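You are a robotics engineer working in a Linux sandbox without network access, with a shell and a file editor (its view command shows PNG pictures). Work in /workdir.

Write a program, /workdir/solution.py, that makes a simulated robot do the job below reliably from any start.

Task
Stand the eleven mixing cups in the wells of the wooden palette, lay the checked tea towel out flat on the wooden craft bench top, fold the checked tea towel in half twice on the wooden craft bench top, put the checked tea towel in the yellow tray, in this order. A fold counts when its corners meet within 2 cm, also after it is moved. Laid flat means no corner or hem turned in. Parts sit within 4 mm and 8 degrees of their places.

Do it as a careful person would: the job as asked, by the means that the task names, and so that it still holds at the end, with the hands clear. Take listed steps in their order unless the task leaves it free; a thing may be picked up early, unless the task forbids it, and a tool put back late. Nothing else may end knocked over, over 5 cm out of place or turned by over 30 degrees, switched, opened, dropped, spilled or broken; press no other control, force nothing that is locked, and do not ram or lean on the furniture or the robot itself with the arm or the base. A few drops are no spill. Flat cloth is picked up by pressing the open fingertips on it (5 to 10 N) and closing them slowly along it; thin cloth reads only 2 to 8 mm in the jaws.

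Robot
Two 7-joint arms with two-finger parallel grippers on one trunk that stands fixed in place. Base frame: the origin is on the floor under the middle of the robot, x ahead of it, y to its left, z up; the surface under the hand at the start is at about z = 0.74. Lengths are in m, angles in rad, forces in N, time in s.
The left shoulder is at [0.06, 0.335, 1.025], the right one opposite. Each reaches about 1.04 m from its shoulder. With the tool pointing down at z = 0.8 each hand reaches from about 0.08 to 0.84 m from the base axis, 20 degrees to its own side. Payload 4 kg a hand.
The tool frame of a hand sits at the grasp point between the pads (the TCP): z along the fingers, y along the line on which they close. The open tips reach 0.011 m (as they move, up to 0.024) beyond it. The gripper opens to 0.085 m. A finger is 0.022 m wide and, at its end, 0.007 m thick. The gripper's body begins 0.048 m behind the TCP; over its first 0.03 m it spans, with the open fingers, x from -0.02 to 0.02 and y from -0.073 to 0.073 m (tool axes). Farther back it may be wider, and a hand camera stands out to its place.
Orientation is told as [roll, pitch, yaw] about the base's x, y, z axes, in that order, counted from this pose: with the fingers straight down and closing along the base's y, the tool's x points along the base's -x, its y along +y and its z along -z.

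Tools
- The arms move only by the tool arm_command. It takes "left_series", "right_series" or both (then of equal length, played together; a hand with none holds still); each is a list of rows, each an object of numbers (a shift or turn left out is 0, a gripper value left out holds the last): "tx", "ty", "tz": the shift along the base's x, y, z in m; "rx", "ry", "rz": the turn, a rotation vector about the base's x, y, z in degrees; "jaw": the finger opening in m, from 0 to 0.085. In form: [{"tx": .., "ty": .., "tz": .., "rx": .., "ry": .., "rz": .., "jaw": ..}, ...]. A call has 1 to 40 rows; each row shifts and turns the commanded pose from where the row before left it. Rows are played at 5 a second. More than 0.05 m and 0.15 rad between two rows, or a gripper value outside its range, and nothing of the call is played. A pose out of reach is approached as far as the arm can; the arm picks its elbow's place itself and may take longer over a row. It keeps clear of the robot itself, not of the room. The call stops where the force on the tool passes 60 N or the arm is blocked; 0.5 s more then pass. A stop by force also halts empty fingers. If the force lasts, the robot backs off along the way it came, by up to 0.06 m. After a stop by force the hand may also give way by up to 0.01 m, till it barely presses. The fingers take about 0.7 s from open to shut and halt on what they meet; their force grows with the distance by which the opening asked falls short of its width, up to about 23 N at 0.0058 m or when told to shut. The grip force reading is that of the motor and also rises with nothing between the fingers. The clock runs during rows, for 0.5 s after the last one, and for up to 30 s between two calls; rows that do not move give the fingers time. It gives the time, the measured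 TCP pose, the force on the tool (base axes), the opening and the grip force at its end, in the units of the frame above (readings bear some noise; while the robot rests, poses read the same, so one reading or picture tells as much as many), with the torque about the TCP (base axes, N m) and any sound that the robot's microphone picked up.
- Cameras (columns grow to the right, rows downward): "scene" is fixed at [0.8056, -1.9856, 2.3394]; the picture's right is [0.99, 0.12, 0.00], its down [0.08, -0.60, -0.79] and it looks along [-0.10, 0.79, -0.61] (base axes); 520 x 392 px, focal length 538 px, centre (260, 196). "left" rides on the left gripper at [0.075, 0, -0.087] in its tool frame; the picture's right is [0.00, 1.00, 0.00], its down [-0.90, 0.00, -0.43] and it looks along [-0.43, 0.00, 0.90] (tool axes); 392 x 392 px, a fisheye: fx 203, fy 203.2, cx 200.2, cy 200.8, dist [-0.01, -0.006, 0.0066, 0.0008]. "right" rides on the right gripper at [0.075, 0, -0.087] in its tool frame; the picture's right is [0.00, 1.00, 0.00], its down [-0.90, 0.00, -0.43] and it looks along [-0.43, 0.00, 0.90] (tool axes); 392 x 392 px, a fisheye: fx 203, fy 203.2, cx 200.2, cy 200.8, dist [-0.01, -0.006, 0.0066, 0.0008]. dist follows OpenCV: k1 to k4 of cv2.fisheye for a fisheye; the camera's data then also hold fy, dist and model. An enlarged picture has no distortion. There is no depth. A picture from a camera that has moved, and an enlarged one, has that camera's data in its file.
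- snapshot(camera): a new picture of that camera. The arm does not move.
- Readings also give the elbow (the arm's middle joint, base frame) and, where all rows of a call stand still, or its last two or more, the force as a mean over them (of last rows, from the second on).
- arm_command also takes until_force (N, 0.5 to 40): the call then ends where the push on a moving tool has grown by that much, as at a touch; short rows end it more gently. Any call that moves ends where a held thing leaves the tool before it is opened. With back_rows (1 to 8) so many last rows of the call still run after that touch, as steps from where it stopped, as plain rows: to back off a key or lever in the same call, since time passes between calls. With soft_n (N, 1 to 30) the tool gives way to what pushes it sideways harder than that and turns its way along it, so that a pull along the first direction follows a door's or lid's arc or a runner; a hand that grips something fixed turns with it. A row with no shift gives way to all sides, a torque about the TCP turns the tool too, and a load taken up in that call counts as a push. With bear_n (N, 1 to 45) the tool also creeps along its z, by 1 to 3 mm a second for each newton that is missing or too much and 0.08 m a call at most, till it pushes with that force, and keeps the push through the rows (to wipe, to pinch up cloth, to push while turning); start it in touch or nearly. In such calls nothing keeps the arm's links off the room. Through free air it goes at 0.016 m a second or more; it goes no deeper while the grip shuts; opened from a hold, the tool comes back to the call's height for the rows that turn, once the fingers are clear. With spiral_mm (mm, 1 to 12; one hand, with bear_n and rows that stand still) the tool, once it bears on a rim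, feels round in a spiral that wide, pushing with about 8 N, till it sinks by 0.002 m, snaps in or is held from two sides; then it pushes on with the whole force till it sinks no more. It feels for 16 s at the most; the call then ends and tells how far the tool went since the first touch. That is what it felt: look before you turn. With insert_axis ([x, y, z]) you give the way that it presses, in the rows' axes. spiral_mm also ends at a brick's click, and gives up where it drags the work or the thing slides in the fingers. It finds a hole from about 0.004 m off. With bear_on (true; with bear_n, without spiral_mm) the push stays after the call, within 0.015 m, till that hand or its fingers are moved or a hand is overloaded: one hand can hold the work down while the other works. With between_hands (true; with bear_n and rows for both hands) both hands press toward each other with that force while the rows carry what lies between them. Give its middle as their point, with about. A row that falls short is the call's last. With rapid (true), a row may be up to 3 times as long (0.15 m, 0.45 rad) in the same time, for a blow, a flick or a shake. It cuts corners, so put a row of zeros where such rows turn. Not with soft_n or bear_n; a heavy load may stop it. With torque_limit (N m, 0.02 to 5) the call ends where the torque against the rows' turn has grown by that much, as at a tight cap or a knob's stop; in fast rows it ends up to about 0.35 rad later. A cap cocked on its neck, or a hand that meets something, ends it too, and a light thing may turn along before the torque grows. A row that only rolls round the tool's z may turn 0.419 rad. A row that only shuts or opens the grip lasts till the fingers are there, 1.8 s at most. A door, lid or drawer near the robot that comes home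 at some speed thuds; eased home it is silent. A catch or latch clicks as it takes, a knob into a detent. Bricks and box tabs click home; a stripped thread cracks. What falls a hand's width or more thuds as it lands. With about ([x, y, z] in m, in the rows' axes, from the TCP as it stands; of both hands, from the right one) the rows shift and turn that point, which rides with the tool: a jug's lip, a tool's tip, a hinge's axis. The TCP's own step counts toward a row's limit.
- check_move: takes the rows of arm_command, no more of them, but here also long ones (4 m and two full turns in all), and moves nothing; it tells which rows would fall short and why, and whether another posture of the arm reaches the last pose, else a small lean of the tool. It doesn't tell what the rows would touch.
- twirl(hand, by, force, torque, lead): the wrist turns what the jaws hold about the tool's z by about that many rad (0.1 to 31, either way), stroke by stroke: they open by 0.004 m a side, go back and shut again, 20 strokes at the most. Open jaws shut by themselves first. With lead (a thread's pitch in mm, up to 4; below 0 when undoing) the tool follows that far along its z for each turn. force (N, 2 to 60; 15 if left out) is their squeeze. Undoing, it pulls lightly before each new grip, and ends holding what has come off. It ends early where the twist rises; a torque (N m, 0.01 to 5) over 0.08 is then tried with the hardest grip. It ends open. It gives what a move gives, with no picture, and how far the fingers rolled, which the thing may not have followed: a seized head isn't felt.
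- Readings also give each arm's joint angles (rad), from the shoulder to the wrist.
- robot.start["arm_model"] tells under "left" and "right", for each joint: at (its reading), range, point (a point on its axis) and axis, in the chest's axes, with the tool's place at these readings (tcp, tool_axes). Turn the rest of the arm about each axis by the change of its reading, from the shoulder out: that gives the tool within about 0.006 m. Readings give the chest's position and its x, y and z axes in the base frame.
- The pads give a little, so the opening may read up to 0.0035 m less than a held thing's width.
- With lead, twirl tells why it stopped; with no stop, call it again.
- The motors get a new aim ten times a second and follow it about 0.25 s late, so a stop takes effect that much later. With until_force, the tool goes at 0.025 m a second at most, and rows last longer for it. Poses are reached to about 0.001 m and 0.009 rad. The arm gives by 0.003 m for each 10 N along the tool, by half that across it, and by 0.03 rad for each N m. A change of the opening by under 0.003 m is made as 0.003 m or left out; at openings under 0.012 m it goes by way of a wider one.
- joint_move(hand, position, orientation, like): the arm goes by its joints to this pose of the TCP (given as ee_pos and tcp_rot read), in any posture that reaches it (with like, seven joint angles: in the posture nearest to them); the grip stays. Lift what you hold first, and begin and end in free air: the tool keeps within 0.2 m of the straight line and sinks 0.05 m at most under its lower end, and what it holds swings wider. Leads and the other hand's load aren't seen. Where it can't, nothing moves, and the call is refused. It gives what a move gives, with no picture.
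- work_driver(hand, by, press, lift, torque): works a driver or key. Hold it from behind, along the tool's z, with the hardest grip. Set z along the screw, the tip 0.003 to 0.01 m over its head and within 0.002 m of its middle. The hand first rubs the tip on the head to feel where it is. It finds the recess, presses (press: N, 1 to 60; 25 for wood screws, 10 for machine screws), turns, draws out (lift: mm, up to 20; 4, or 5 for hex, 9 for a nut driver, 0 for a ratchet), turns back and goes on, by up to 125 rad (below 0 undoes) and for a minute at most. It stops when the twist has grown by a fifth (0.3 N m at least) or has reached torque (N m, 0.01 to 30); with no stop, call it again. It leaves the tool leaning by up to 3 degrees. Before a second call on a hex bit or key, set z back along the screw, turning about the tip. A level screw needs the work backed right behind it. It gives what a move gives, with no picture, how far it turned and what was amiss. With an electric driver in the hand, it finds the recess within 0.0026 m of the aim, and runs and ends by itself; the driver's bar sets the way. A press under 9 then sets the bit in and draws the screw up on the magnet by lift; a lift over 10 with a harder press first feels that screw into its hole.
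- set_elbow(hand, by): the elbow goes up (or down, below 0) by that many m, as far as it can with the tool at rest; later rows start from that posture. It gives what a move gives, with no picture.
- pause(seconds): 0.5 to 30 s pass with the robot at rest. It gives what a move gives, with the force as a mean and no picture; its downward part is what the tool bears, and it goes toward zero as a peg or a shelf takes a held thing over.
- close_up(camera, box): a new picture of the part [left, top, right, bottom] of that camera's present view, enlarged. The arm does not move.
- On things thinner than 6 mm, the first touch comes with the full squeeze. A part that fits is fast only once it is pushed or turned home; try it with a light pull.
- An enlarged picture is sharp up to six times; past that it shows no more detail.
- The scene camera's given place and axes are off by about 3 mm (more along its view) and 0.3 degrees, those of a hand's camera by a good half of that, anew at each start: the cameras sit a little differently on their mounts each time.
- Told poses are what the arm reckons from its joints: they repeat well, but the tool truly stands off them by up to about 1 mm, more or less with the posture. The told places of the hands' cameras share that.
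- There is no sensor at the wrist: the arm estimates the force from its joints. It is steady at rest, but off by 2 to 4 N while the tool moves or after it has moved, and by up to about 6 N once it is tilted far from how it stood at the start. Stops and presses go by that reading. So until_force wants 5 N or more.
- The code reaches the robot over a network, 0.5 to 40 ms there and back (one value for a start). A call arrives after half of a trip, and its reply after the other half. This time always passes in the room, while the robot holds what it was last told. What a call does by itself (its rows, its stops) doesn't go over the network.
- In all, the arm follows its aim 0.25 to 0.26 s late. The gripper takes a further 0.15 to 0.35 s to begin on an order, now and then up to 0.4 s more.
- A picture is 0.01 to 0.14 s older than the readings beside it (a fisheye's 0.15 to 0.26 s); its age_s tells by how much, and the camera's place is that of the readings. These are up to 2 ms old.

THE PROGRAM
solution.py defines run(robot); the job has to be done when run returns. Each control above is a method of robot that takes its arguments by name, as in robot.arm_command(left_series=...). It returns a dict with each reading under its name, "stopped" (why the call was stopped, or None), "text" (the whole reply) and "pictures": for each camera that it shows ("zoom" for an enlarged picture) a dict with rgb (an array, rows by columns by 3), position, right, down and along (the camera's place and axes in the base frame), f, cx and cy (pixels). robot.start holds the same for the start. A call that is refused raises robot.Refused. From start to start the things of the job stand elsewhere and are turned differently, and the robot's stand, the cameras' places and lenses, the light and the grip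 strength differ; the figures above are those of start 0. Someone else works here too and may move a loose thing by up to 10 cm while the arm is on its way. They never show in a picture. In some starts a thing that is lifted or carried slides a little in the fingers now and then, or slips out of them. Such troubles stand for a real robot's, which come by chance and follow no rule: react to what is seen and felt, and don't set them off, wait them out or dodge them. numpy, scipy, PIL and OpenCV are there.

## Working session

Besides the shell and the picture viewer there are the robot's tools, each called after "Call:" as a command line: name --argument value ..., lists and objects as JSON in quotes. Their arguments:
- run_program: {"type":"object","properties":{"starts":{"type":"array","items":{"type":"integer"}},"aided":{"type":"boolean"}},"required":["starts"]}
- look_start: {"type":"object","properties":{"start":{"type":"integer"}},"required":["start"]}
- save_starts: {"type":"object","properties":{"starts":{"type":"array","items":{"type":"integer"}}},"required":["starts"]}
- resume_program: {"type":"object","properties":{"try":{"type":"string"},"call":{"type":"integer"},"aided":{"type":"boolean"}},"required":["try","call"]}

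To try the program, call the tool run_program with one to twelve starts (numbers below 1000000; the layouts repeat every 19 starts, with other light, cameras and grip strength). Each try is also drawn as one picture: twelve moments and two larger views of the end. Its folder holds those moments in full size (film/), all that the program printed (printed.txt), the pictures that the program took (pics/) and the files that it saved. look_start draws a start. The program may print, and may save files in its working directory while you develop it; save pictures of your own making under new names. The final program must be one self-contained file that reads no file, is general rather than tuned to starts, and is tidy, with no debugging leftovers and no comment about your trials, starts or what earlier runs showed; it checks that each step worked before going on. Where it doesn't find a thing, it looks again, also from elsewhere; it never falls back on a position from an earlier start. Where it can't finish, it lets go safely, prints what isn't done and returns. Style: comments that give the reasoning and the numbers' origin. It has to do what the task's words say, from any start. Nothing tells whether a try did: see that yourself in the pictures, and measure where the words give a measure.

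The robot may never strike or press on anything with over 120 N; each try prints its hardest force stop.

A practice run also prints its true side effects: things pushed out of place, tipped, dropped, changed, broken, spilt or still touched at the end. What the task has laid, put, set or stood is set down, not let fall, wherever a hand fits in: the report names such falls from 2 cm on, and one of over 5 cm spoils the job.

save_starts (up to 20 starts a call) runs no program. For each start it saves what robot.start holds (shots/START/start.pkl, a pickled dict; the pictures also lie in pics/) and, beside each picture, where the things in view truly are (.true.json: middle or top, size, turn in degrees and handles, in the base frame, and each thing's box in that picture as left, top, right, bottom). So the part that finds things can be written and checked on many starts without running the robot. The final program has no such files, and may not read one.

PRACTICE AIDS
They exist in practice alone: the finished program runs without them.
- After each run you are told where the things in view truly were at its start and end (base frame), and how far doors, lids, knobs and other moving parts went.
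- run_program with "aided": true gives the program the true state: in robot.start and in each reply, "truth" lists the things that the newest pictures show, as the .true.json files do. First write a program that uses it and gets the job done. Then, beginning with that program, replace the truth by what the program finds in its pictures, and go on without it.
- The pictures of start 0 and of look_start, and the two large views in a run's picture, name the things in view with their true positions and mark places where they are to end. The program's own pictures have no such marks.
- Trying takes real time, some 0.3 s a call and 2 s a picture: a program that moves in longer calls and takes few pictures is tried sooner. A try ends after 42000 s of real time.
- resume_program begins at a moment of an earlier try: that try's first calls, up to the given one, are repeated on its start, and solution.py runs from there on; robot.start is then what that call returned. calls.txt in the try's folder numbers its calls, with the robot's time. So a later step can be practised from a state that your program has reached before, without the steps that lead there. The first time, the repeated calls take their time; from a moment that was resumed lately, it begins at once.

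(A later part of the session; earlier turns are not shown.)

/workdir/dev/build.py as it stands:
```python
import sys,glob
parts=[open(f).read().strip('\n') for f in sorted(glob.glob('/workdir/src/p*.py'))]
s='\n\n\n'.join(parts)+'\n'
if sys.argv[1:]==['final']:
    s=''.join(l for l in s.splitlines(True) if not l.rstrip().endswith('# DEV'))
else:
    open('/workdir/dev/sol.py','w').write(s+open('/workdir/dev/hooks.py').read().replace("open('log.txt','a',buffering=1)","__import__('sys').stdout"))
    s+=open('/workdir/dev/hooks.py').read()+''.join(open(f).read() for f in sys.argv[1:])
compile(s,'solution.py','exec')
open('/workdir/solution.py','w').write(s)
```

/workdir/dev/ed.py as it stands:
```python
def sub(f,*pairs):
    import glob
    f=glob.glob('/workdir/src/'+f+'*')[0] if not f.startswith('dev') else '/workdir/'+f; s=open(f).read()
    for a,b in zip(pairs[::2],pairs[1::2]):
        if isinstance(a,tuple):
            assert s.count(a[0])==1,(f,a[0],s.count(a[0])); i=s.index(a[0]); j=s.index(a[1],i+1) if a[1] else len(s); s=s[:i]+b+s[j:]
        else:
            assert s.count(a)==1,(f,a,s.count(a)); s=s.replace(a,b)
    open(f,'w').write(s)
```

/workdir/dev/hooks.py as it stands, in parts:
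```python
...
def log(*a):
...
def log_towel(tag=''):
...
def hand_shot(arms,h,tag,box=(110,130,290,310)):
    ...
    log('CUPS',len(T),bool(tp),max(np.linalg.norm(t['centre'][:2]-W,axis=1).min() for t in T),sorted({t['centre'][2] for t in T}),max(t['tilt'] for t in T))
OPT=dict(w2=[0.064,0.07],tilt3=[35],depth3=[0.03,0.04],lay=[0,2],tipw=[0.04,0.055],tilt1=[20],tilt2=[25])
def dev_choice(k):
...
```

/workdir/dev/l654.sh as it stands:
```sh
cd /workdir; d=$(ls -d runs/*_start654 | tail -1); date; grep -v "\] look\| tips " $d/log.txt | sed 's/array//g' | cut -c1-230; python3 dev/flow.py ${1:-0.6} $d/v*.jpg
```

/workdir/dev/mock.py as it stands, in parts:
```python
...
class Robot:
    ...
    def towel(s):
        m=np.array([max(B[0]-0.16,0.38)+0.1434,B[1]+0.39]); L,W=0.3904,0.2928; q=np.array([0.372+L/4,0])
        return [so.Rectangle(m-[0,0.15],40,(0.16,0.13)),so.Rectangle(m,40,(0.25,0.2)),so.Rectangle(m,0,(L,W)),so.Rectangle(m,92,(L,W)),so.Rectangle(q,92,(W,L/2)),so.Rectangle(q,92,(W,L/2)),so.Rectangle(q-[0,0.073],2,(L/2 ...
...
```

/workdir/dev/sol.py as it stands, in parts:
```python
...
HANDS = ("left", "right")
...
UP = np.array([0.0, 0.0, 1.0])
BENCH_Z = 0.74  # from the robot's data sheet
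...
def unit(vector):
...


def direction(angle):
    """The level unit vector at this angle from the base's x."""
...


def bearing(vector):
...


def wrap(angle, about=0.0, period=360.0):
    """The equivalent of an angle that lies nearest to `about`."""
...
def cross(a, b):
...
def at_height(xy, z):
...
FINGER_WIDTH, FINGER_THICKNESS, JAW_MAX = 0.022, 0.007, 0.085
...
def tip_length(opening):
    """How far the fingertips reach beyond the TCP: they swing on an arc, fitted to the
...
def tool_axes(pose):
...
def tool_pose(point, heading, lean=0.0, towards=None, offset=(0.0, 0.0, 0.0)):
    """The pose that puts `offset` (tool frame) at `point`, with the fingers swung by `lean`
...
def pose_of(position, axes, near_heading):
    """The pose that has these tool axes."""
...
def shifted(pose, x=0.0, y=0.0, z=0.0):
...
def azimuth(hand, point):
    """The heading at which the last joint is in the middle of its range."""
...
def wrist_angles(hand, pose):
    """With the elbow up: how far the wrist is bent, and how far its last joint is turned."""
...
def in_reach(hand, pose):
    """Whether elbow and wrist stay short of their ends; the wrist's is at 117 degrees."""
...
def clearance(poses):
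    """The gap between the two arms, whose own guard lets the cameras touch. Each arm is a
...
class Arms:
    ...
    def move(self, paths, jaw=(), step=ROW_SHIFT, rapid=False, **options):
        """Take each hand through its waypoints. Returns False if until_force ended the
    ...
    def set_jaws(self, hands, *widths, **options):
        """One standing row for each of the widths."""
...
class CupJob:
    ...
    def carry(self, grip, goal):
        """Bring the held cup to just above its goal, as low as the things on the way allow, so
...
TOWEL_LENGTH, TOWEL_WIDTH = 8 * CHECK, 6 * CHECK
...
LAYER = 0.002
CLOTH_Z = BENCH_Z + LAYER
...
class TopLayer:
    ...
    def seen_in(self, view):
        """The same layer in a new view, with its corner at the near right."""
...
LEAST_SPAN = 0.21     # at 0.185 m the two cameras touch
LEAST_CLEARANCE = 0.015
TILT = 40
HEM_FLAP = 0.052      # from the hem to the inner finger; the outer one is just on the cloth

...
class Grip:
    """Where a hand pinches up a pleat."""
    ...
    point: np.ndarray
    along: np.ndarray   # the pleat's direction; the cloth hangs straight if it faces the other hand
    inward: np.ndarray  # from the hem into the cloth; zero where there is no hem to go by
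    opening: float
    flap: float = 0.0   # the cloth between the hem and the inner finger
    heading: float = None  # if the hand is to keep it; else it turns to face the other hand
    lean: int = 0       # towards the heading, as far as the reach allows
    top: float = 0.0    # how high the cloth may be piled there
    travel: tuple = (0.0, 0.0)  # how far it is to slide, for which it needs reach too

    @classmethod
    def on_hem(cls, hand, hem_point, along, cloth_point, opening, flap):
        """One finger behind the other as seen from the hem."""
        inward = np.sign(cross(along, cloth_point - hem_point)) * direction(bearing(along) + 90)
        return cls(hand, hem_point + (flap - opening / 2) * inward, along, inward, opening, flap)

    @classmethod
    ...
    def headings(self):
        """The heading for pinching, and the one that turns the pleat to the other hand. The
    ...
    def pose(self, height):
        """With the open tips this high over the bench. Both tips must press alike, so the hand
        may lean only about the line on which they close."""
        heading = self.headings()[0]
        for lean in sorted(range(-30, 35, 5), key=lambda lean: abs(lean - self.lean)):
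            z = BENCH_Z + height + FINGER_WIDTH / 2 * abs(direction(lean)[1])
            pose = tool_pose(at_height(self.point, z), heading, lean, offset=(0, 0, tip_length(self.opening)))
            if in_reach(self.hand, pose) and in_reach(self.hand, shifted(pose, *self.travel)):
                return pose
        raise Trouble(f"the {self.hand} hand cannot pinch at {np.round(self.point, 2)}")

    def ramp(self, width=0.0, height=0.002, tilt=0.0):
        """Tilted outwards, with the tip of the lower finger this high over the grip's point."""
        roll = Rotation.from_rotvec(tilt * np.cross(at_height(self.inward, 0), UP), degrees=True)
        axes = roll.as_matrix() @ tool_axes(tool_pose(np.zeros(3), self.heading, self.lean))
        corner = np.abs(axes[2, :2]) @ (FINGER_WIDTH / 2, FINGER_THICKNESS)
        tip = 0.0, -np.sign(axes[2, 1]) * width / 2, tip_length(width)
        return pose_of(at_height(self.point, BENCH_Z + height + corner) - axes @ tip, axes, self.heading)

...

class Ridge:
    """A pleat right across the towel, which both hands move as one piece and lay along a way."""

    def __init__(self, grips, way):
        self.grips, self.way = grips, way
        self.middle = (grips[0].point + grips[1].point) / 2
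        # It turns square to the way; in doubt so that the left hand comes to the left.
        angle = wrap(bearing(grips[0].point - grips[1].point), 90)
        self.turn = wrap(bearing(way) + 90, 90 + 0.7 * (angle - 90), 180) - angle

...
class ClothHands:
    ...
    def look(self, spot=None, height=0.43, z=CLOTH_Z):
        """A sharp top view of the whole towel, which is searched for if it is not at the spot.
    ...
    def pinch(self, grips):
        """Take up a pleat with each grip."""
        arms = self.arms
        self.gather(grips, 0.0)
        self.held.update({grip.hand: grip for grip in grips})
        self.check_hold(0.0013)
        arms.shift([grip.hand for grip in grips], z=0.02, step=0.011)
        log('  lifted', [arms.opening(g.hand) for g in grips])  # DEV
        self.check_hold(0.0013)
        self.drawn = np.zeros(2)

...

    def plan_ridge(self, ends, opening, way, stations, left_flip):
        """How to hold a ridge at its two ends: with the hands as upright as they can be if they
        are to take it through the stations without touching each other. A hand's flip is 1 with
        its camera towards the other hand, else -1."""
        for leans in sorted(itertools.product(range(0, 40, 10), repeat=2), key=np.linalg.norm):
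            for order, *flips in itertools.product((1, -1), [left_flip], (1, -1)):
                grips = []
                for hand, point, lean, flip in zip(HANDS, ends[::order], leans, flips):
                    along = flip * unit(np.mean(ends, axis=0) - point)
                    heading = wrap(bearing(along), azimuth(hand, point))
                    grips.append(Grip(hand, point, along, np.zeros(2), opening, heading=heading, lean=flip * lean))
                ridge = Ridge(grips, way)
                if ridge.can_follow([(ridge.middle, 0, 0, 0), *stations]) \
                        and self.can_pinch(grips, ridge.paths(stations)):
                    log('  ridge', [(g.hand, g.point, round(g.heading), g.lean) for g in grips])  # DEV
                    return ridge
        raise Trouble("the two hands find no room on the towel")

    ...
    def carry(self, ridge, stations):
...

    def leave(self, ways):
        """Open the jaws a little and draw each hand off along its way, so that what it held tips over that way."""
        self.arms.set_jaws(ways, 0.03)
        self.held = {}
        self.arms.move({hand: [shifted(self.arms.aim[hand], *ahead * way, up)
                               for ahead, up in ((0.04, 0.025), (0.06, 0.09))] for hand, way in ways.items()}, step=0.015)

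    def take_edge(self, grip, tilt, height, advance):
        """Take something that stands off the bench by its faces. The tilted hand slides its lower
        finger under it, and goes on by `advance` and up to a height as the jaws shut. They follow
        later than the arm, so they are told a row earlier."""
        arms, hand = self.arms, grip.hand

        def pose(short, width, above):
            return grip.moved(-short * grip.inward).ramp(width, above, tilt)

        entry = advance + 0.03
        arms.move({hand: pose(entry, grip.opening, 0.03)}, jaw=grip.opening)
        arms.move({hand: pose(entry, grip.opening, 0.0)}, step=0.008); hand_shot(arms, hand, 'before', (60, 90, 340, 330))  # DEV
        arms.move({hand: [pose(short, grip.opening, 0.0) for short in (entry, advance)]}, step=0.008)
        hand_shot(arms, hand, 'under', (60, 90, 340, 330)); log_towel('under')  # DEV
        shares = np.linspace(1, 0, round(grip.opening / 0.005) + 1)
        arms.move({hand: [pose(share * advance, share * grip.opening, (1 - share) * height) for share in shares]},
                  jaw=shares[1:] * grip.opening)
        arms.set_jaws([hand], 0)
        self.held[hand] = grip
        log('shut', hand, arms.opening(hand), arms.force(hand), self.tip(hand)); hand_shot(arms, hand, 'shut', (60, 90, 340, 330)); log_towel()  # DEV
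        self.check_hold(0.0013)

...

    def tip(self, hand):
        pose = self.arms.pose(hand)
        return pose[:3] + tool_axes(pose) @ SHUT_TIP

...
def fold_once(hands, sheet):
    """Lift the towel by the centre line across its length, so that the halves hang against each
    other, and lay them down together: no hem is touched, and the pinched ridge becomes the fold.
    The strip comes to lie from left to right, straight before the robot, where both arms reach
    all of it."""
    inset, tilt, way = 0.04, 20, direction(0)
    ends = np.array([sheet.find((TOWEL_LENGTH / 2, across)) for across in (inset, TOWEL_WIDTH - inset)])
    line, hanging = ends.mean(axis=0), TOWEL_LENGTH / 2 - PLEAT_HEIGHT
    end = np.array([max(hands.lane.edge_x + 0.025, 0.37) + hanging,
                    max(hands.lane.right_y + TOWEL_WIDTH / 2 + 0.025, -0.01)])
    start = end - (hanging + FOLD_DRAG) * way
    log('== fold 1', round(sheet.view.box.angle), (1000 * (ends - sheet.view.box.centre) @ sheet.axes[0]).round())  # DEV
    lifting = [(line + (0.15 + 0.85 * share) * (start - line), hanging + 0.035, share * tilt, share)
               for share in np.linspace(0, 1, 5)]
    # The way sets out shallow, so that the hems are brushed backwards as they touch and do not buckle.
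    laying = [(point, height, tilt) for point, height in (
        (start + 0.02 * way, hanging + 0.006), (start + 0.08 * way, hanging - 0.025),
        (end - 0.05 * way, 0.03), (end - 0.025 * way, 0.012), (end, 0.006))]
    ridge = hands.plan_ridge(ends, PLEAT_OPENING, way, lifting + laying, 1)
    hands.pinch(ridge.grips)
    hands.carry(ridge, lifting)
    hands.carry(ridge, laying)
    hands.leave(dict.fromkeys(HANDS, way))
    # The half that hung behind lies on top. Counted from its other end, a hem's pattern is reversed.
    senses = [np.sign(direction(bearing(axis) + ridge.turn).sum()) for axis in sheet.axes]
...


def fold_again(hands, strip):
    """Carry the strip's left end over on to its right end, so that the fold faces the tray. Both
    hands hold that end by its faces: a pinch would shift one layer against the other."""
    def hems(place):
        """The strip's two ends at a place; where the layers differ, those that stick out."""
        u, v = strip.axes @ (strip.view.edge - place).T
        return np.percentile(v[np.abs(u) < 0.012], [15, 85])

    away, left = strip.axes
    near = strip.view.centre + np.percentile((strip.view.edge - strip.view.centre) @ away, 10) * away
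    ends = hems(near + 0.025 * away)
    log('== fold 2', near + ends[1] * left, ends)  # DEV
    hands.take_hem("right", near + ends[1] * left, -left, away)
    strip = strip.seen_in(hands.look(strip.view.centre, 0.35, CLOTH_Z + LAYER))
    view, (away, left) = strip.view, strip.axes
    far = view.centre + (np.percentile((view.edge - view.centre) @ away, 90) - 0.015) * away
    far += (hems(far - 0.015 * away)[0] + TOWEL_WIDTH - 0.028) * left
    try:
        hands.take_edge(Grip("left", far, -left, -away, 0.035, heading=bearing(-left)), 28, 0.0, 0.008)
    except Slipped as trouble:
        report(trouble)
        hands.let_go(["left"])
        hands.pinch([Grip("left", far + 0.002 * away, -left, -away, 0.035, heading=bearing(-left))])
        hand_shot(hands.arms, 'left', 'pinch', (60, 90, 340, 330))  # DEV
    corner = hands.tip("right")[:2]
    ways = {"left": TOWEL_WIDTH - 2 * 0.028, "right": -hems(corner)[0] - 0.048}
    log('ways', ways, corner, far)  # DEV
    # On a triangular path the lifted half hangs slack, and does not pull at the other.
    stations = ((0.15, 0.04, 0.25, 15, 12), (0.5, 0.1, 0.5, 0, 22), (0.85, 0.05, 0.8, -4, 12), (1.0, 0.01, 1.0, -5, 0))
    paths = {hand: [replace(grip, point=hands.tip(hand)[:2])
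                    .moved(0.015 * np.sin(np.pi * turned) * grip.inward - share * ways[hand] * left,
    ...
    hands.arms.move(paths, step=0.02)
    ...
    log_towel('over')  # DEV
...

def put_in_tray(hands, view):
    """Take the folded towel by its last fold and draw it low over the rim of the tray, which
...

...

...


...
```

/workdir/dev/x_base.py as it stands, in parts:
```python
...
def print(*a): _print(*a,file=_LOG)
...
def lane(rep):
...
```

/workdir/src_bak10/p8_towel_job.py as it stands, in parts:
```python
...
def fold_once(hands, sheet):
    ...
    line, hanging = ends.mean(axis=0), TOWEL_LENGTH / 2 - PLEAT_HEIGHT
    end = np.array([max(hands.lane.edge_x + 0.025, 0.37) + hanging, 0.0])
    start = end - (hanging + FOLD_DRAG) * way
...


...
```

```bash
cd /workdir; cp -r src src_bak11
python3 - <<'E'
import sys; sys.path.insert(0,'dev')
from ed import sub
sub('p7',
"LEAST_CLEARANCE = 0.015\nTILT = 40\n","LEAST_CLEARANCE = 0.015\n",
("    def take_edge(self","    def tip(self"),"",
("    def ramp(self","\nclass Ridge"),"",
"    travel: tuple =","    step: float = 0.0   # how much higher the inner finger stands than the outer one\n    travel: tuple =",
('''        """With the open tips this high over the bench. Both''','''            if in_reach(self.hand, pose) and'''),
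'''        """With the open tips this high over the bench. Both tips must press alike, so the hand
        may lean only about the line on which they close."""
        heading = self.headings()[0]
        roll = Rotation.from_rotvec(self.step / self.opening * np.cross(at_height(self.inward, 0), UP))
        for lean in sorted(range(-30, 35, 5), key=lambda lean: abs(lean - self.lean)):
            z = BENCH_Z + height + self.step / 2 + FINGER_WIDTH / 2 * abs(direction(lean)[1])
            axes = roll.as_matrix() @ tool_axes(tool_pose(np.zeros(3), heading, lean))
            pose = pose_of(at_height(self.point, z) - tip_length(self.opening) * axes[:, 2], axes, heading)
''',
"def plan_ridge(self, ends, opening, way, stations, left_flip):","def plan_ridge(self, ends, opening, way, stations, left_flip, step=0.0):",
"grips.append(Grip(hand, point, along, np.zeros(2), opening, heading=heading, lean=flip * lean))",
"grips.append(Grip(hand, point, along, np.sign(step) * way, opening,\n                                      heading=heading, lean=flip * lean, step=step))",
("    def leave(self","    def tip(self"),
'''    def leave(self, way, rise=0.025):
        """Open the jaws a little and draw the hands off along a way, so that what they held tips over that way."""
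        self.arms.set_jaws(HANDS, 0.03)
        self.held = {}
        if rise < 0.02: both_shots(self.arms, 'opened')  # DEV
        self.arms.move({hand: [shifted(self.arms.aim[hand], *ahead * way, up)
                               for ahead, up in ((0.04, rise), (0.06, 0.09))] for hand in HANDS}, step=0.015)

''',
"        self.held.update({grip.hand: grip for grip in grips})\n","        self.held.update({grip.hand: grip for grip in grips})\n        if grips[0].step: both_shots(arms, 'shut')  # DEV\n",
)
sub('p8',
"0.37) + hanging,\n                    max(hands.lane.right_y + TOWEL_WIDTH / 2 + 0.025, -0.01)])","0.37) + hanging, 0.0])",
"    hands.leave(dict.fromkeys(HANDS, way))\n    # The half","    hands.leave(way)\n    # The half",
"hands.leave(dict.fromkeys(HANDS, way))","hands.leave(way)",
("def fold_again(","def put_in_tray("),
'''def fold_again(hands, strip):
    """Carry the strip's left end over on to its right end, so that the fold faces the tray. A
    pinch from above would shift one layer against the other. So the inner fingers pin both, and
    the outer ones start on the bare bench and sweep both hems up against them."""
    view, (away, left) = strip.view, strip.axes
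    u, v = strip.axes @ (view.edge - view.centre).T
    reach, opening = dev_choice('reach'), 0.05
    pins, goals = [], []
    for place in np.percentile(u, [10, 90]) + [dev_choice('inset2'), -0.03]:
        # Where one layer sticks out at one end, it falls short at the other.
        right_end, left_end = np.percentile(v[np.abs(u - place) < 0.012], [15, 85])
        pin = min(right_end + TOWEL_WIDTH, left_end) - reach
        pins.append(view.centre + place * away + pin * left)
        goals.append(view.centre + place * away + (right_end + left_end - pin) * left)
    start, end = np.mean(pins, axis=0), np.mean(goals, axis=0)
    log('== fold 2', pins, goals)  # DEV
    # On a triangular path the lifted half hangs slack, and does not pull at the other.
    stations = [(start + share * (end - start), height, tilt, share) for share, height, tilt in (
        (0.15, 0.05, -5), (0.5, 0.11, 0), (0.85, 0.055, 15), (1.0, 0.012, 20))]
    ridge = hands.plan_ridge(pins + opening / 2 * left, opening, -left, stations, 1, dev_choice('step'))
    hands.pinch(ridge.grips)
    hands.carry(ridge, stations[:2]); both_shots(hands.arms, 'top'); stations = stations[2:]  # DEV
    hands.carry(ridge, stations)
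    both_shots(hands.arms, 'over')  # DEV
    hands.leave(-left, 0.004)
    packet = replace(strip, stripes=-strip.stripes, size=strip.size / (1, 2))
    return packet.seen_in(hands.look(view.centre - TOWEL_WIDTH / 4 * left, 0.3, CLOTH_Z + 3 * LAYER))


''')
sub('dev/hooks.py',"OPT=dict(","def both_shots(arms,tag):\n    for h in HANDS: hand_shot(arms,h,tag,(100,120,300,320))\n    log_towel(tag)\nOPT=dict(reach=[0.031],inset2=[0.04],step=[0.0035],")
E
python3 dev/build.py dev/y10.py; KIN=1 N=22 python3 dev/mock.py 654 exp | cut -c1-220 | tail -42
```

```text
[14 27s 13r]   lifted [0.003, 0.003]
[15 33s 13r]   tips [array([0.2744, 0.1064, 0.956 ]), array([ 0.2744, -0.1064,  0.9542])] [0.003, 0.003]
[15 33s 13r]   TRUE carried [[0.697, -0.28, 0.741], [0.683, 0.11, 0.741], [0.39, 0.1, 0.741], [0.404, -0.29, 0.741]] 1 0.74
[16 37s 13r]   tips [array([0.5536, 0.1064, 0.7478]), array([ 0.5536, -0.1064,  0.746 ])] [0.003, 0.003]
[16 37s 13r]   TRUE carried [[0.697, -0.28, 0.741], [0.683, 0.11, 0.741], [0.39, 0.1, 0.741], [0.404, -0.29, 0.741]] 1 0.74
[25 46s 22r] look [([0.367, 0.143], 0, 0.05), ([0.377, -0.149], 1, 0.05), ([0.572, -0.142], 2, 0.06), ([0.561, 0.148], 1, 0.07)] hems [4.0, 6.0, 4.0, 6.0, 6.0, 4.0, 6.0, 
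[25 46s 22r]   TRUE  [[0.572, -0.143, 0.741], [0.562, 0.15, 0.741], [0.367, 0.143, 0.741], [0.377, -0.15, 0.741]] 1 0.74
[25 46s 22r] RESULT [195. 195.] share 0.495 body [-1. -1.] box [ 0. -0.]
[25 46s 22r] True [1. 1.] {}
[25 46s 22r] == fold 2 [array([0.408 , 0.1127]), array([0.5319, 0.1154])] [array([ 0.4165, -0.1164]), array([ 0.5403, -0.1122])]
[25 46s 22r] CRASH Traceback (most recent call last):
  File "/workdir/solution.py", line 2286, in run
    try: experiment(setup(robot))
         ~~~~~~~~~~^^^^^^^^^^^^^^
  File "/workdir/solution.py", line 2290, in experiment
    packet=fold_again(job.hands,strip); job.check_folds(packet)
  File "/workdir/solution.py", line 2028, in fold_again
    ridge = hands.plan_ridge(pins + opening / 2 * left, opening, -left, stations, 1, dev_choice('step'))
  File "/workdir/solution.py", line 1653, in plan_ridge
    raise Trouble("the two hands find no room on the towel")
solution.Trouble: the two hands find no room on the towel

3 clear 0.342 | l [0.42  0.34  1.006] span,q5,q6,q6,q7,ely [0.51 0.02 1.24 1.39 1.58 0.34] | r [ 0.57  -0.161  1.059] span,q5,q6,q6,q7,ely [ 0.65  0.17  1.41  1.61  1.14 -0.3 ]
11 clear 0.040 | l [ 0.437 -0.094  0.83 ] span,q5,q6,q6,q7,ely [0.55 0.17 0.84 1.18 1.35 0.34] | r [ 0.65  -0.086  0.828] span,q5,q6,q6,q7,ely [ 0.65  0.16  1.22  1.57  1.02 -0.2 ]
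12 clear 0.052 | l [ 0.437 -0.094  0.745] span,q5,q6,q6,q7,ely [0.55 0.14 0.66 0.78 1.06 0.09] | r [ 0.65  -0.086  0.743] span,q5,q6,q6,q7,ely [ 0.65  0.04  1.05  1.15  0.33 -0.19]
13 clear 0.070 | l [ 0.437 -0.094  0.745] span,q5,q6,q6,q7,ely [0.54 0.14 0.66 0.66 1.06 0.07] | r [ 0.65  -0.086  0.743] span,q5,q6,q6,q7,ely [ 0.64  0.04  1.05  1.05  0.33 -0.19]
14 clear 0.063 | l [ 0.437 -0.094  0.765] span,q5,q6,q6,q7,ely [0.54 0.14 0.68 0.7  1.06 0.08] | r [ 0.65  -0.086  0.763] span,q5,q6,q6,q7,ely [ 0.64  0.04  1.07  1.09  0.33 -0.19]
15 clear 0.022 | l [0.274 0.106 0.956] span,q5,q6,q6,q7,ely [0.56 0.28 0.74 1.24 1.15 0.31] | r [ 0.274 -0.106  0.954] span,q5,q6,q6,q7,ely [ 0.66  0.27  1.11  1.45  1.99 -0.19]
16 clear 0.095 | l [0.553 0.106 0.747] span,q5,q6,q6,q7,ely [0.63 0.27 1.13 1.27 1.32 0.3 ] | r [ 0.553 -0.106  0.746] span,q5,q6,q6,q7,ely [ 0.65  0.37  1.28  1.42  1.96 -0.16]
17 clear 0.095 | l [0.553 0.106 0.747] span,q5,q6,q6,q7,ely [0.63 0.16 1.27 1.27 1.32 0.26] | r [ 0.553 -0.106  0.746] span,q5,q6,q6,q7,ely [ 0.65  0.37  1.42  1.42  1.73 -0.16]
18 clear 0.095 | l [0.613 0.106 0.837] span,q5,q6,q6,q7,ely [0.7  0.16 1.31 1.66 1.32 0.26] | r [ 0.613 -0.106  0.836] span,q5,q6,q6,q7,ely [ 0.72  0.38  1.46  1.82  1.82 -0.17]
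19 clear 0.103 | l [0.42  0.34  1.006] span,q5,q6,q6,q7,ely [0.69 0.15 1.24 1.61 1.59 0.34] | r [ 0.472 -0.075  0.979] span,q5,q6,q6,q7,ely [ 0.71  0.35  1.29  1.77  1.69 -0.18]
mock time 46.400000000000006
```

```bash
cd /workdir; cat > dev/t_f2.py <<'E'
import sys,os; sys.path.insert(0,'/workdir/dev'); os.chdir('/tmp')
from sol import *
left=np.array([0,1.])
for x0,x1 in((0.41,0.535),(0.405,0.545),(0.44,0.575)):
  for T in (20,8):
    start,end=np.array([(x0+x1)/2,0.113]),np.array([(x0+x1)/2,-0.113])
    st=[(start+s*(end-start),h,t*T/20,s) for s,h,t in((0.15,0.05,-5),(0.5,0.11,0),(0.85,0.055,15),(1,0.012,20))]
    ends=np.array([[x0,0.138],[x1,0.138]])
    for order,*flips in itertools.product((1,-1),repeat=3):
        best=[]
        for leans in itertools.product(range(0,35,5),repeat=2):
            G=[]
            for hand,p,l,f in zip(HANDS,ends[::order],leans,flips):
                al=f*unit(ends.mean(0)-p); G.append(Grip(hand,p,al,np.zeros(2),0.05,heading=wrap(bearing(al),azimuth(hand,p)),lean=f*l))
            R=Ridge(G,-left); cl=[];b=[];tw=[];ok=True
            for s in [(R.middle,0,0,0),*st]:
                P={g.hand:R.pose(g,*s) for g in G}; cl.append(clearance(P))
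                for h,p in P.items(): a=wrist_angles(h,p); b.append(a[0]); tw.append(abs(a[1])); ok&=in_reach(h,p)
            if ok and min(b)>10 and max(tw)<155: best.append((round(min(cl),3),leans,round(min(b)),round(max(tw)),np.round(cl,3).tolist()))
        if best: print(x0,x1,T,'near=',HANDS[order<0],flips,max(best))
E
python3 dev/t_f2.py
```

```text
0.41 0.535 20 near= left [1, -1] (0.052, (20, 10), 12, 148, [0.052, 0.052, 0.052, 0.052, 0.052])
0.41 0.535 20 near= left [-1, -1] (0.07, (30, 0), 22, 88, [0.072, 0.072, 0.072, 0.072, 0.07])
0.41 0.535 8 near= left [1, -1] (0.052, (20, 10), 13, 148, [0.052, 0.052, 0.052, 0.052, 0.052])
0.41 0.535 8 near= left [-1, -1] (0.084, (30, 10), 23, 77, [0.085, 0.085, 0.085, 0.085, 0.084])
0.41 0.535 8 near= right [-1, 1] (0.007, (5, 5), 16, 60, [0.007, 0.007, 0.007, 0.007, 0.007])
0.41 0.535 8 near= right [-1, -1] (0.073, (5, 25), 14, 88, [0.073, 0.073, 0.073, 0.073, 0.073])
0.405 0.545 20 near= left [1, -1] (0.057, (20, 10), 12, 151, [0.067, 0.067, 0.067, 0.066, 0.057])
0.405 0.545 20 near= left [-1, -1] (0.072, (20, 0), 12, 101, [0.075, 0.075, 0.075, 0.075, 0.072])
0.405 0.545 8 near= left [1, -1] (0.067, (20, 10), 14, 151, [0.067, 0.067, 0.067, 0.067, 0.067])
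0.405 0.545 8 near= left [-1, -1] (0.087, (30, 5), 23, 76, [0.093, 0.093, 0.093, 0.093, 0.087])
0.405 0.545 8 near= right [-1, 1] (0.022, (5, 5), 15, 60, [0.022, 0.022, 0.022, 0.022, 0.022])
0.405 0.545 8 near= right [-1, -1] (0.088, (5, 25), 15, 87, [0.088, 0.088, 0.088, 0.088, 0.088])
0.44 0.575 20 near= left [1, -1] (0.04, (20, 0), 12, 134, [0.04, 0.04, 0.04, 0.041, 0.041])
0.44 0.575 20 near= left [-1, -1] (0.076, (25, 0), 14, 98, [0.076, 0.076, 0.076, 0.076, 0.076])
0.44 0.575 8 near= left [1, -1] (0.04, (20, 0), 12, 134, [0.04, 0.04, 0.04, 0.04, 0.04])
0.44 0.575 8 near= left [-1, -1] (0.082, (30, 0), 21, 80, [0.082, 0.082, 0.082, 0.082, 0.082])
0.44 0.575 8 near= right [-1, 1] (0.018, (0, 10), 11, 64, [0.018, 0.018, 0.018, 0.018, 0.018])
0.44 0.575 8 near= right [-1, -1] (0.082, (0, 30), 19, 78, [0.082, 0.082, 0.082, 0.082, 0.082])
```

```bash
cd /workdir; python3 - <<'E'
import sys; sys.path.insert(0,'dev')
from ed import sub
sub('p8',"np.percentile(u, [10, 90]) + [dev_choice('inset2'), -0.03]","np.percentile(u, [90, 10]) + [-0.028, dev_choice('inset2')]",
"(0.15, 0.05, -5), (0.5, 0.11, 0), (0.85, 0.055, 15), (1.0, 0.012, 20))]","(0.15, 0.05, -4), (0.5, 0.11, 0), (0.85, 0.055, 5), (1.0, 0.012, 8))]",
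"stations, 1, dev_choice('step'))","stations, -1, dev_choice('step'))")
E
python3 dev/build.py dev/y10.py; KIN=1 N=60 python3 dev/mock.py 654 exp | cut -c1-220 | grep "ridge\|clear\|Trouble" | tail -18
```

```text
[10 17s 7r]   ridge [('left', array([ 0.437 , -0.0937]), 2, 10), ('right', array([ 0.6498, -0.0863]), 2, 0)]
    ridge = hands.plan_ridge(pins + opening / 2 * left, opening, -left, stations, -1, dev_choice('step'))
  File "/workdir/solution.py", line 1653, in plan_ridge
    raise Trouble("the two hands find no room on the towel")
solution.Trouble: the two hands find no room on the towel
3 clear 0.342 | l [0.42  0.34  1.006] span,q5,q6,q6,q7,ely [0.51 0.02 1.24 1.39 1.58 0.34] | r [ 0.57  -0.161  1.059] span,q5,q6,q6,q7,ely [ 0.65  0.17  1.41  1.61  1.14 -0.3 ]
11 clear 0.040 | l [ 0.437 -0.094  0.83 ] span,q5,q6,q6,q7,ely [0.55 0.17 0.84 1.18 1.35 0.34] | r [ 0.65  -0.086  0.828] span,q5,q6,q6,q7,ely [ 0.65  0.16  1.22  1.57  1.02 -0.2 ]
12 clear 0.052 | l [ 0.437 -0.094  0.745] span,q5,q6,q6,q7,ely [0.55 0.14 0.66 0.78 1.06 0.09] | r [ 0.65  -0.086  0.743] span,q5,q6,q6,q7,ely [ 0.65  0.04  1.05  1.15  0.33 -0.19]
13 clear 0.070 | l [ 0.437 -0.094  0.745] span,q5,q6,q6,q7,ely [0.54 0.14 0.66 0.66 1.06 0.07] | r [ 0.65  -0.086  0.743] span,q5,q6,q6,q7,ely [ 0.64  0.04  1.05  1.05  0.33 -0.19]
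14 clear 0.063 | l [ 0.437 -0.094  0.765] span,q5,q6,q6,q7,ely [0.54 0.14 0.68 0.7  1.06 0.08] | r [ 0.65  -0.086  0.763] span,q5,q6,q6,q7,ely [ 0.64  0.04  1.07  1.09  0.33 -0.19]
15 clear 0.022 | l [0.274 0.106 0.956] span,q5,q6,q6,q7,ely [0.56 0.28 0.74 1.24 1.15 0.31] | r [ 0.274 -0.106  0.954] span,q5,q6,q6,q7,ely [ 0.66  0.27  1.11  1.45  1.99 -0.19]
16 clear 0.095 | l [0.553 0.106 0.747] span,q5,q6,q6,q7,ely [0.63 0.27 1.13 1.27 1.32 0.3 ] | r [ 0.553 -0.106  0.746] span,q5,q6,q6,q7,ely [ 0.65  0.37  1.28  1.42  1.96 -0.16]
17 clear 0.095 | l [0.553 0.106 0.747] span,q5,q6,q6,q7,ely [0.63 0.16 1.27 1.27 1.32 0.26] | r [ 0.553 -0.106  0.746] span,q5,q6,q6,q7,ely [ 0.65  0.37  1.42  1.42  1.73 -0.16]
18 clear 0.095 | l [0.613 0.106 0.837] span,q5,q6,q6,q7,ely [0.7  0.16 1.31 1.66 1.32 0.26] | r [ 0.613 -0.106  0.836] span,q5,q6,q6,q7,ely [ 0.72  0.38  1.46  1.82  1.82 -0.17]
19 clear 0.103 | l [0.42  0.34  1.006] span,q5,q6,q6,q7,ely [0.69 0.15 1.24 1.61 1.59 0.34] | r [ 0.472 -0.075  0.979] span,q5,q6,q6,q7,ely [ 0.71  0.35  1.29  1.77  1.69 -0.18]
```

```bash
cd /workdir; python3 - <<'E'
import sys; sys.path.insert(0,'dev')
from ed import sub
sub('p8',"0.37) + hanging, 0.0])","0.37) + hanging,\n                    max(hands.lane.right_y + TOWEL_WIDTH / 2 + 0.05, -0.025)])")
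E
python3 dev/build.py dev/y10.py; KIN=1 N=60 python3 dev/mock.py 654 exp | cut -c1-220 | grep "ridge\|clear\|Trouble" | grep -v "^1[0-9] clear" | tail -18
```

```text
[10 17s 7r]   ridge [('left', array([ 0.437 , -0.0937]), 2, 10), ('right', array([ 0.6498, -0.0862]), 2, 0)]
    ridge = hands.plan_ridge(pins + opening / 2 * left, opening, -left, stations, -1, dev_choice('step'))
  File "/workdir/solution.py", line 1653, in plan_ridge
    raise Trouble("the two hands find no room on the towel")
solution.Trouble: the two hands find no room on the towel
3 clear 0.342 | l [0.42  0.34  1.006] span,q5,q6,q6,q7,ely [0.51 0.02 1.24 1.39 1.58 0.34] | r [ 0.57  -0.161  1.059] span,q5,q6,q6,q7,ely [ 0.65  0.17  1.41  1.61  1.14 -0.3 ]
```

```bash
cd /workdir; sed -i 's/q=np.array(\[0.372+L\/4,0\])/q=np.array([0.372+L\/4,max(B[1]+0.135+0.196,-0.025)])/' dev/mock.py; KIN=1 N=60 python3 dev/mock.py 654 exp | cut -c1-220 | grep "ridge\|clear\|Trouble" | grep -v "^1[0-9] clear" | tail -18
```

```text
[10 17s 8r]   ridge [('left', array([ 0.4371, -0.0937]), 2, 10), ('right', array([ 0.6498, -0.0862]), 2, 0)]
[26 47s 15r]   ridge [('left', array([0.4073, 0.1127]), -179, -10), ('right', array([0.5334, 0.1156]), 1, 0)]
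    raise Trouble("the corners of the folded towel do not meet")
solution.Trouble: the corners of the folded towel do not meet
3 clear 0.342 | l [0.42  0.34  1.006] span,q5,q6,q6,q7,ely [0.51 0.02 1.24 1.39 1.58 0.34] | r [ 0.57  -0.161  1.059] span,q5,q6,q6,q7,ely [ 0.65  0.17  1.41  1.61  1.14 -0.3 ]
27 clear 0.042 | l [0.408 0.112 0.831] span,q5,q6,q6,q7,ely [0.46 0.43 0.49 1.18 2.11 0.34] | r [0.533 0.115 0.829] span,q5,q6,q6,q7,ely [ 0.68  0.17  1.23  1.36  0.76 -0.08]
28 clear 0.045 | l [0.408 0.112 0.746] span,q5,q6,q6,q7,ely [0.37 0.6  0.2  0.38 2.04 0.26] | r [0.533 0.115 0.744] span,q5,q6,q6,q7,ely [ 0.68  0.02  1.19  1.29  0.76 -0.06]
29 clear 0.048 | l [0.409 0.087 0.745] span,q5,q6,q6,q7,ely [0.37 0.6  0.2  0.24 1.93 0.22] | r [0.534 0.09  0.743] span,q5,q6,q6,q7,ely [ 0.67  0.02  1.13  1.19  0.76 -0.06]
32 clear 0.047 | l [0.409 0.087 0.765] span,q5,q6,q6,q7,ely [0.37 0.57 0.27 0.3  1.93 0.22] | r [0.534 0.09  0.763] span,q5,q6,q6,q7,ely [ 0.66  0.02  1.15  1.17  0.73 -0.08]
33 clear 0.034 | l [ 0.412 -0.027  0.851] span,q5,q6,q6,q7,ely [0.49 0.54 0.35 0.82 1.93 0.22] | r [ 0.538 -0.023  0.85 ] span,q5,q6,q6,q7,ely [ 0.65  0.03  1.09  1.16  0.72 -0.09]
36 clear 0.036 | l [ 0.416 -0.141  0.753] span,q5,q6,q6,q7,ely [0.61 0.47 0.84 1.04 1.87 0.17] | r [ 0.542 -0.137  0.752] span,q5,q6,q6,q7,ely [ 0.58  0.09  0.68  1.03  0.5  -0.19]
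39 clear 0.049 | l [ 0.416 -0.141  0.753] span,q5,q6,q6,q7,ely [0.61 0.47 1.04 1.04 1.79 0.05] | r [ 0.542 -0.137  0.752] span,q5,q6,q6,q7,ely [ 0.51  0.09  0.68  0.68  0.2  -0.27]
42 clear 0.031 | l [ 0.419 -0.201  0.843] span,q5,q6,q6,q7,ely [0.67 0.47 1.07 1.38 1.88 0.05] | r [ 0.545 -0.197  0.842] span,q5,q6,q6,q7,ely [ 0.52  0.08  0.68  0.89  0.17 -0.28]
43 clear 0.035 | l [0.42  0.34  1.006] span,q5,q6,q6,q7,ely [0.64 0.4  1.04 1.28 1.77 0.33] | r [ 0.472 -0.174  0.929] span,q5,q6,q6,q7,ely [ 0.51  0.24  0.89  1.1   0.99 -0.31]
46 clear 0.238 | l [0.42  0.34  1.006] span,q5,q6,q6,q7,ely [0.48 0.02 1.24 1.24 1.63 0.33] | r [ 0.468 -0.076  0.929] span,q5,q6,q6,q7,ely [ 0.54  0.28  1.16  1.16  0.78 -0.29]
```

Call:
resume_program --try "036_start654" --call 324 --aided true

```text
start 654: the program ran to its end; ended at 481 s after 50 calls; force stops 0; side effects: towel tray was pushed out of place; picture: runs/044_start654/film.png
truly, at the start (base frame, m): mixing cup middle [0.413, -0.396, 0.764], turned -87.0 degrees; mixing cup middle [0.418, -0.447, 0.764], turned -90.0 degrees; mixing cup middle [0.418, -0.513, 0.764], turned -90.0 degrees; mixing cup middle [0.418, -0.579, 0.764], turned -90.0 degrees; mixing cup middle [0.474, -0.414, 0.764], turned -90.0 degrees; mixing cup middle [0.474, -0.48, 0.764], turned -90.0 degrees; mixing cup middle [0.474, -0.546, 0.764], turned -90.0 degrees; mixing cup middle [0.539, -0.359, 0.764], turned 171.0 degrees; mixing cup middle [0.534, -0.467, 0.764], turned -54.0 degrees; mixing cup middle [0.469, -0.598, 0.764], turned -20.0 degrees; mixing cup middle [0.53, -0.579, 0.764], turned -90.0 degrees; checked tea towel middle [0.652, -0.197, 0.759], its own corners [[0.615, -0.238, 0.741], [0.587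, -0.115, 0.741], [0.631, -0.101, 0.741], [0.739, -0.264, 0.741]], 32% lying open; wooden craft bench top top [0.745, -0.155, 0.74], turned -90.0 degrees; towel tray top [0.614, 0.079, 0.744], turned -119.0 degrees; yellow tray middle [0.614, 0.079, 0.752], turned -119.0 degrees; cup board middle [0.56, -0.48, 0.748], turned -90.0 degrees
truly, at the end (base frame, m): mixing cup middle [0.603, -0.401, 0.769], turned -87.0 degrees; mixing cup middle [0.603, -0.557, 0.769], turned -44.0 degrees; mixing cup middle [0.602, -0.454, 0.769], turned -90.0 degrees; mixing cup middle [0.602, -0.506, 0.769], turned -90.0 degrees; mixing cup middle [0.651, -0.532, 0.769], turned -90.0 degrees; mixing cup middle [0.651, -0.48, 0.769], turned -44.0 degrees; checked tea towel middle [0.469, -0.102, 0.745], its own corners [[0.372, -0.17, 0.757], [0.377, -0.158, 0.756], [0.375, -0.172, 0.741], [0.376, -0.162, 0.744]], 26% lying open; wooden craft bench top top [0.745, -0.155, 0.74], turned -90.0 degrees; towel tray top [0.614, 0.278, 0.744], turned -90.0 degrees; yellow tray middle [0.614, 0.278, 0.752], turned -90.0 degrees; cup board middle [0.56, -0.48, 0.748], turned -90.0 degrees; wooden palette middle [0.65, -0.48, 0.758], turned -90.0 degrees
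```

```bash
cd /workdir; sh dev/l654.sh 0.95
```

```text
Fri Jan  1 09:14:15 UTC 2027
[9 413s 12r]   TRUE  [[0.399, -0.301, 0.741], [0.398, 0.086, 0.741], [0.689, 0.096, 0.749], [0.692, -0.298, 0.743]] 0.97 0.749
[9 413s 12r] == fold 1 -89 [-2. -2.]
[10 413s 16r]   !! check_move  left hand would fall short: row 5 (row 5: the arm would meet the other arm; short by 0.019 m and 0.0 rad; another posture of the arm reaches the last pose)
[11 413s 17r]   ridge [('left', ([ 0.4403, -0.1068]), 1, 10), ('right', ([ 0.6529, -0.1042]), 1, -10)]
[14 432s 120r] pinched [('left', ([ 0.4403, -0.1068]), 0.002, ([-0.4,  1.2, 10.8]), 0.7669), ('right', ([ 0.6529, -0.1042]), 0.004, ([-1.4,  3.7,  9.1]), 0.7655)]
[15 433s 133r]   lifted [0.002, 0.0024]
[16 441s 196r]   TRUE carried [[0.26, 0.117, 0.775], [0.264, 0.1, 0.773], [0.274, -0.164, 0.769], [0.25, -0.155, 0.774]] 0.09 0.97
[17 445s 235r]   TRUE carried [[0.374, 0.127, 0.742], [0.374, 0.121, 0.741], [0.371, -0.175, 0.741], [0.373, -0.164, 0.746]] 0.49 0.763
[26 456s 265r]   TRUE  [[0.374, 0.127, 0.742], [0.374, 0.121, 0.741], [0.371, -0.175, 0.741], [0.373, -0.163, 0.746]] 0.51 0.753
[26 456s 265r] RESULT [ 6. 13.] share 0.507 body [1. 3.] box [3. 5.]
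[26 456s 265r] True [ 1. -1.] {}
[26 456s 265r] == fold 2 [([0.5394, 0.0889]), ([0.4119, 0.0888])] [([ 0.5383, -0.1408]), ([ 0.4108, -0.1388])]
[27 456s 267r]   ridge [('left', ([0.412 , 0.1138]), -180, 0), ('right', ([0.5396, 0.1139]), 0, -10)]
[30 466s 314r] pinched [('left', ([0.412 , 0.1138]), 0.0036, ([0.6, 1.5, 9.6]), 0.7659), ('right', ([0.5396, 0.1139]), 0.0036, ([-3.6,  2.7, 10.2]), 0.7661)]
[32 466s 317r]   TRUE shut [[0.392, 0.106, 0.745], [0.388, 0.103, 0.747], [0.374, -0.173, 0.741], [0.376, -0.161, 0.746]] 0.45 0.759
[33 468s 327r]   lifted [0.0032, 0.0036]
[34 470s 352r]   TRUE carried [[0.378, -0.014, 0.85], [0.39, 0.0, 0.844], [0.374, -0.172, 0.741], [0.376, -0.16, 0.745]] 0.29 0.871
[36 470s 354r]   TRUE top [[0.378, -0.014, 0.85], [0.39, 0.0, 0.844], [0.374, -0.172, 0.741], [0.376, -0.16, 0.745]] 0.29 0.871
[37 472s 379r]   TRUE carried [[0.386, -0.123, 0.76], [0.402, -0.112, 0.764], [0.374, -0.171, 0.741], [0.376, -0.161, 0.747]] 0.25 0.775
[39 472s 382r]   TRUE over [[0.386, -0.123, 0.76], [0.402, -0.112, 0.764], [0.374, -0.171, 0.741], [0.376, -0.161, 0.747]] 0.25 0.775
[42 473s 398r]   TRUE opened [[0.377, -0.134, 0.772], [0.408, -0.107, 0.758], [0.375, -0.171, 0.741], [0.376, -0.161, 0.746]] 0.26 0.772
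[50 481s 429r]   TRUE  [[0.372, -0.17, 0.757], [0.377, -0.158, 0.756], [0.375, -0.172, 0.741], [0.376, -0.162, 0.744]] 0.26 0.761
[50 481s 429r]   layers [[2.0, 2.0], [2.0, -16.0], [2.0, -10.0]]
[50 481s 429r] RESULT est 17.9
[50 481s 429r] RESULT [10. 13. 21.] share 0.252 body [ 1. -0.] box [4. 6.]
[50 481s 429r]   layers [[2.0, 2.0], [2.0, -16.0], [2.0, -10.0]]
[50 481s 429r] CRASH Traceback (most recent call last):
  File "solution.py", line 2287, in run
    try: experiment(setup(robot))
         ~~~~~~~~~~^^^^^^^^^^^^^^
  File "solution.py", line 2291, in experiment
    packet=fold_again(job.hands,strip); job.check_folds(packet)
                                        ~~~~~~~~~~~~~~~^^^^^^^^
  File "solution.py", line 2108, in check_folds
    raise Trouble("the corners of the folded towel do not meet")
<run_path>.Trouble: the corners of the folded towel do not meet

(994, 1888, 3)
```

View /workdir/view/m.jpg

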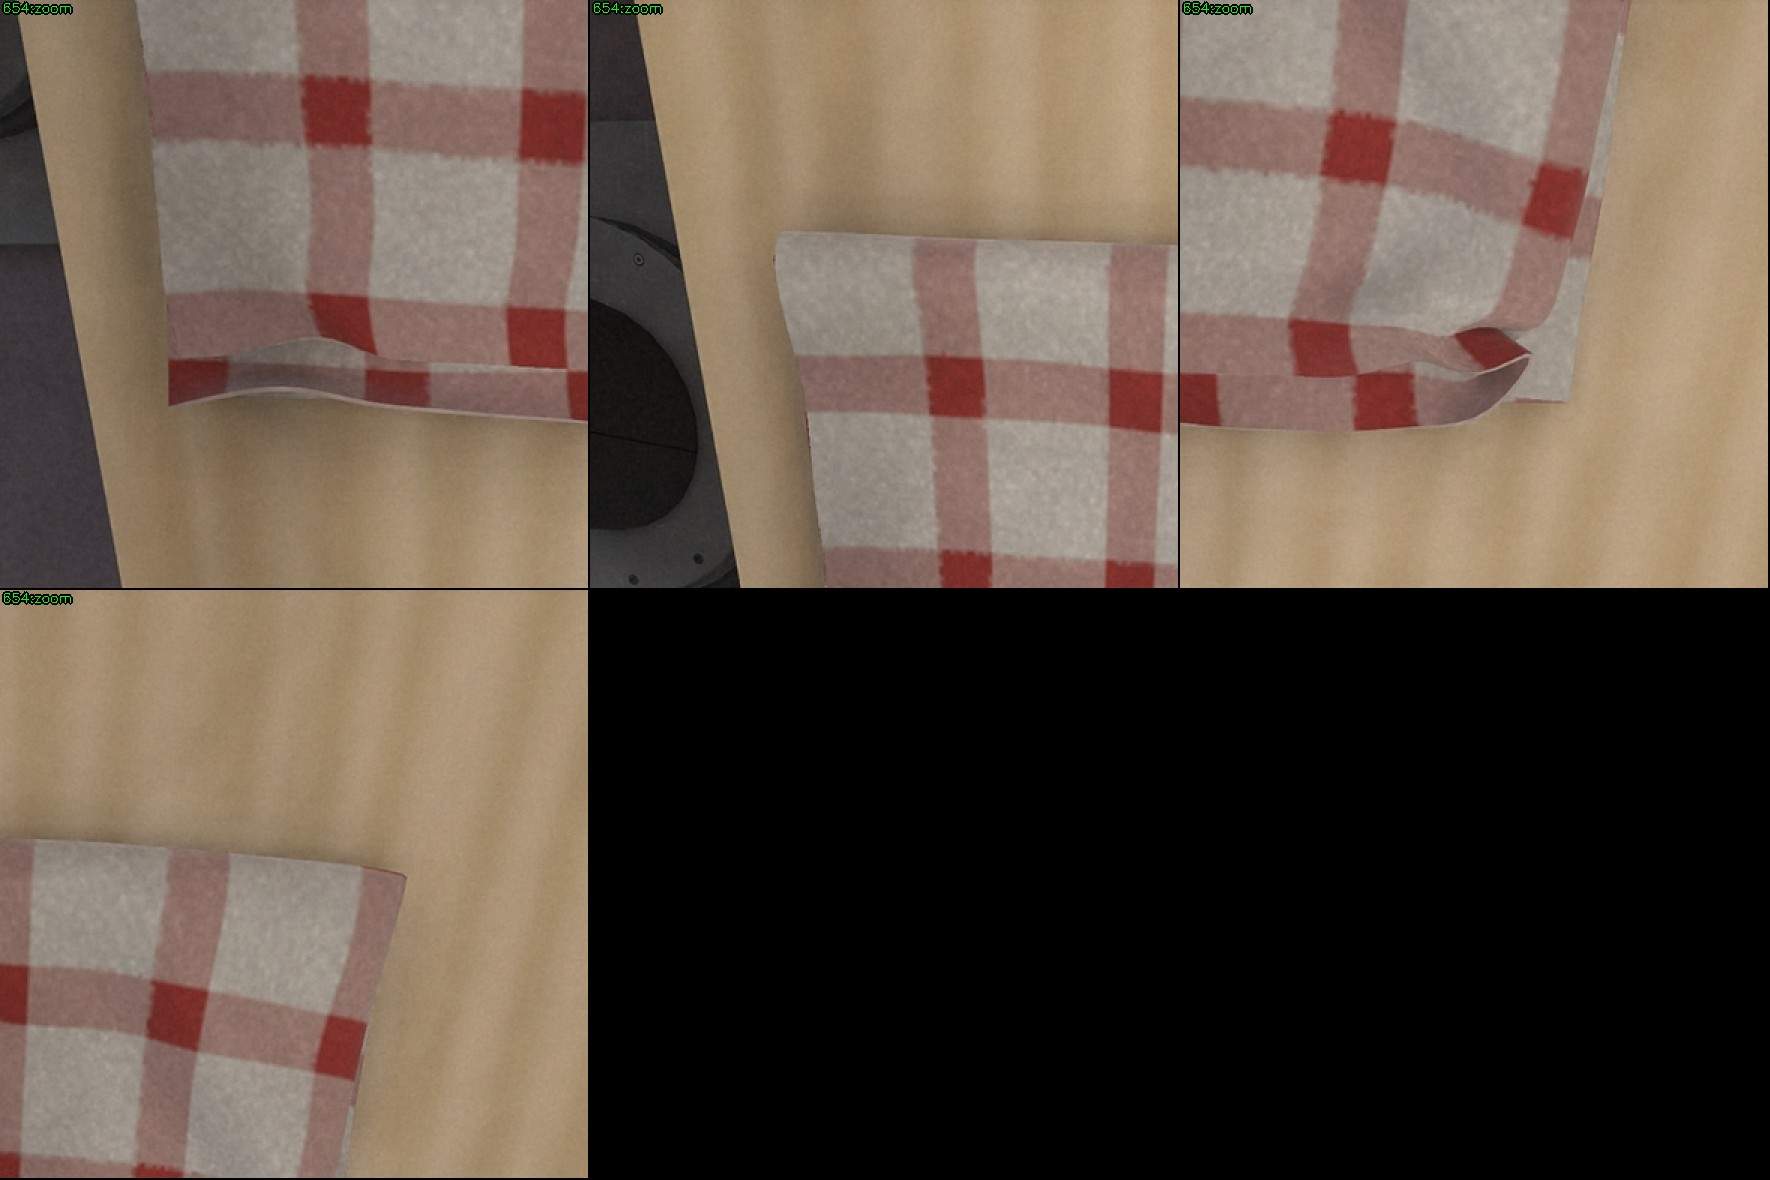

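```bash
cd /workdir; ls runs/044_start654/pics | grep png | tail -8; ls runs/044_start654/film | tail -4; python3 dev/flow.py 1.5 $(ls runs/044_start654/pics/*.png | tail -4)
```

```text
408_zoom.png
410_zoom.png
411_zoom.png
416_right.png
417_zoom.png
418_zoom.png
419_zoom.png
420_zoom.png
08_481s.png
09_481s.png
10_481s.png
11_481s.png
(1180, 1770, 3)
```

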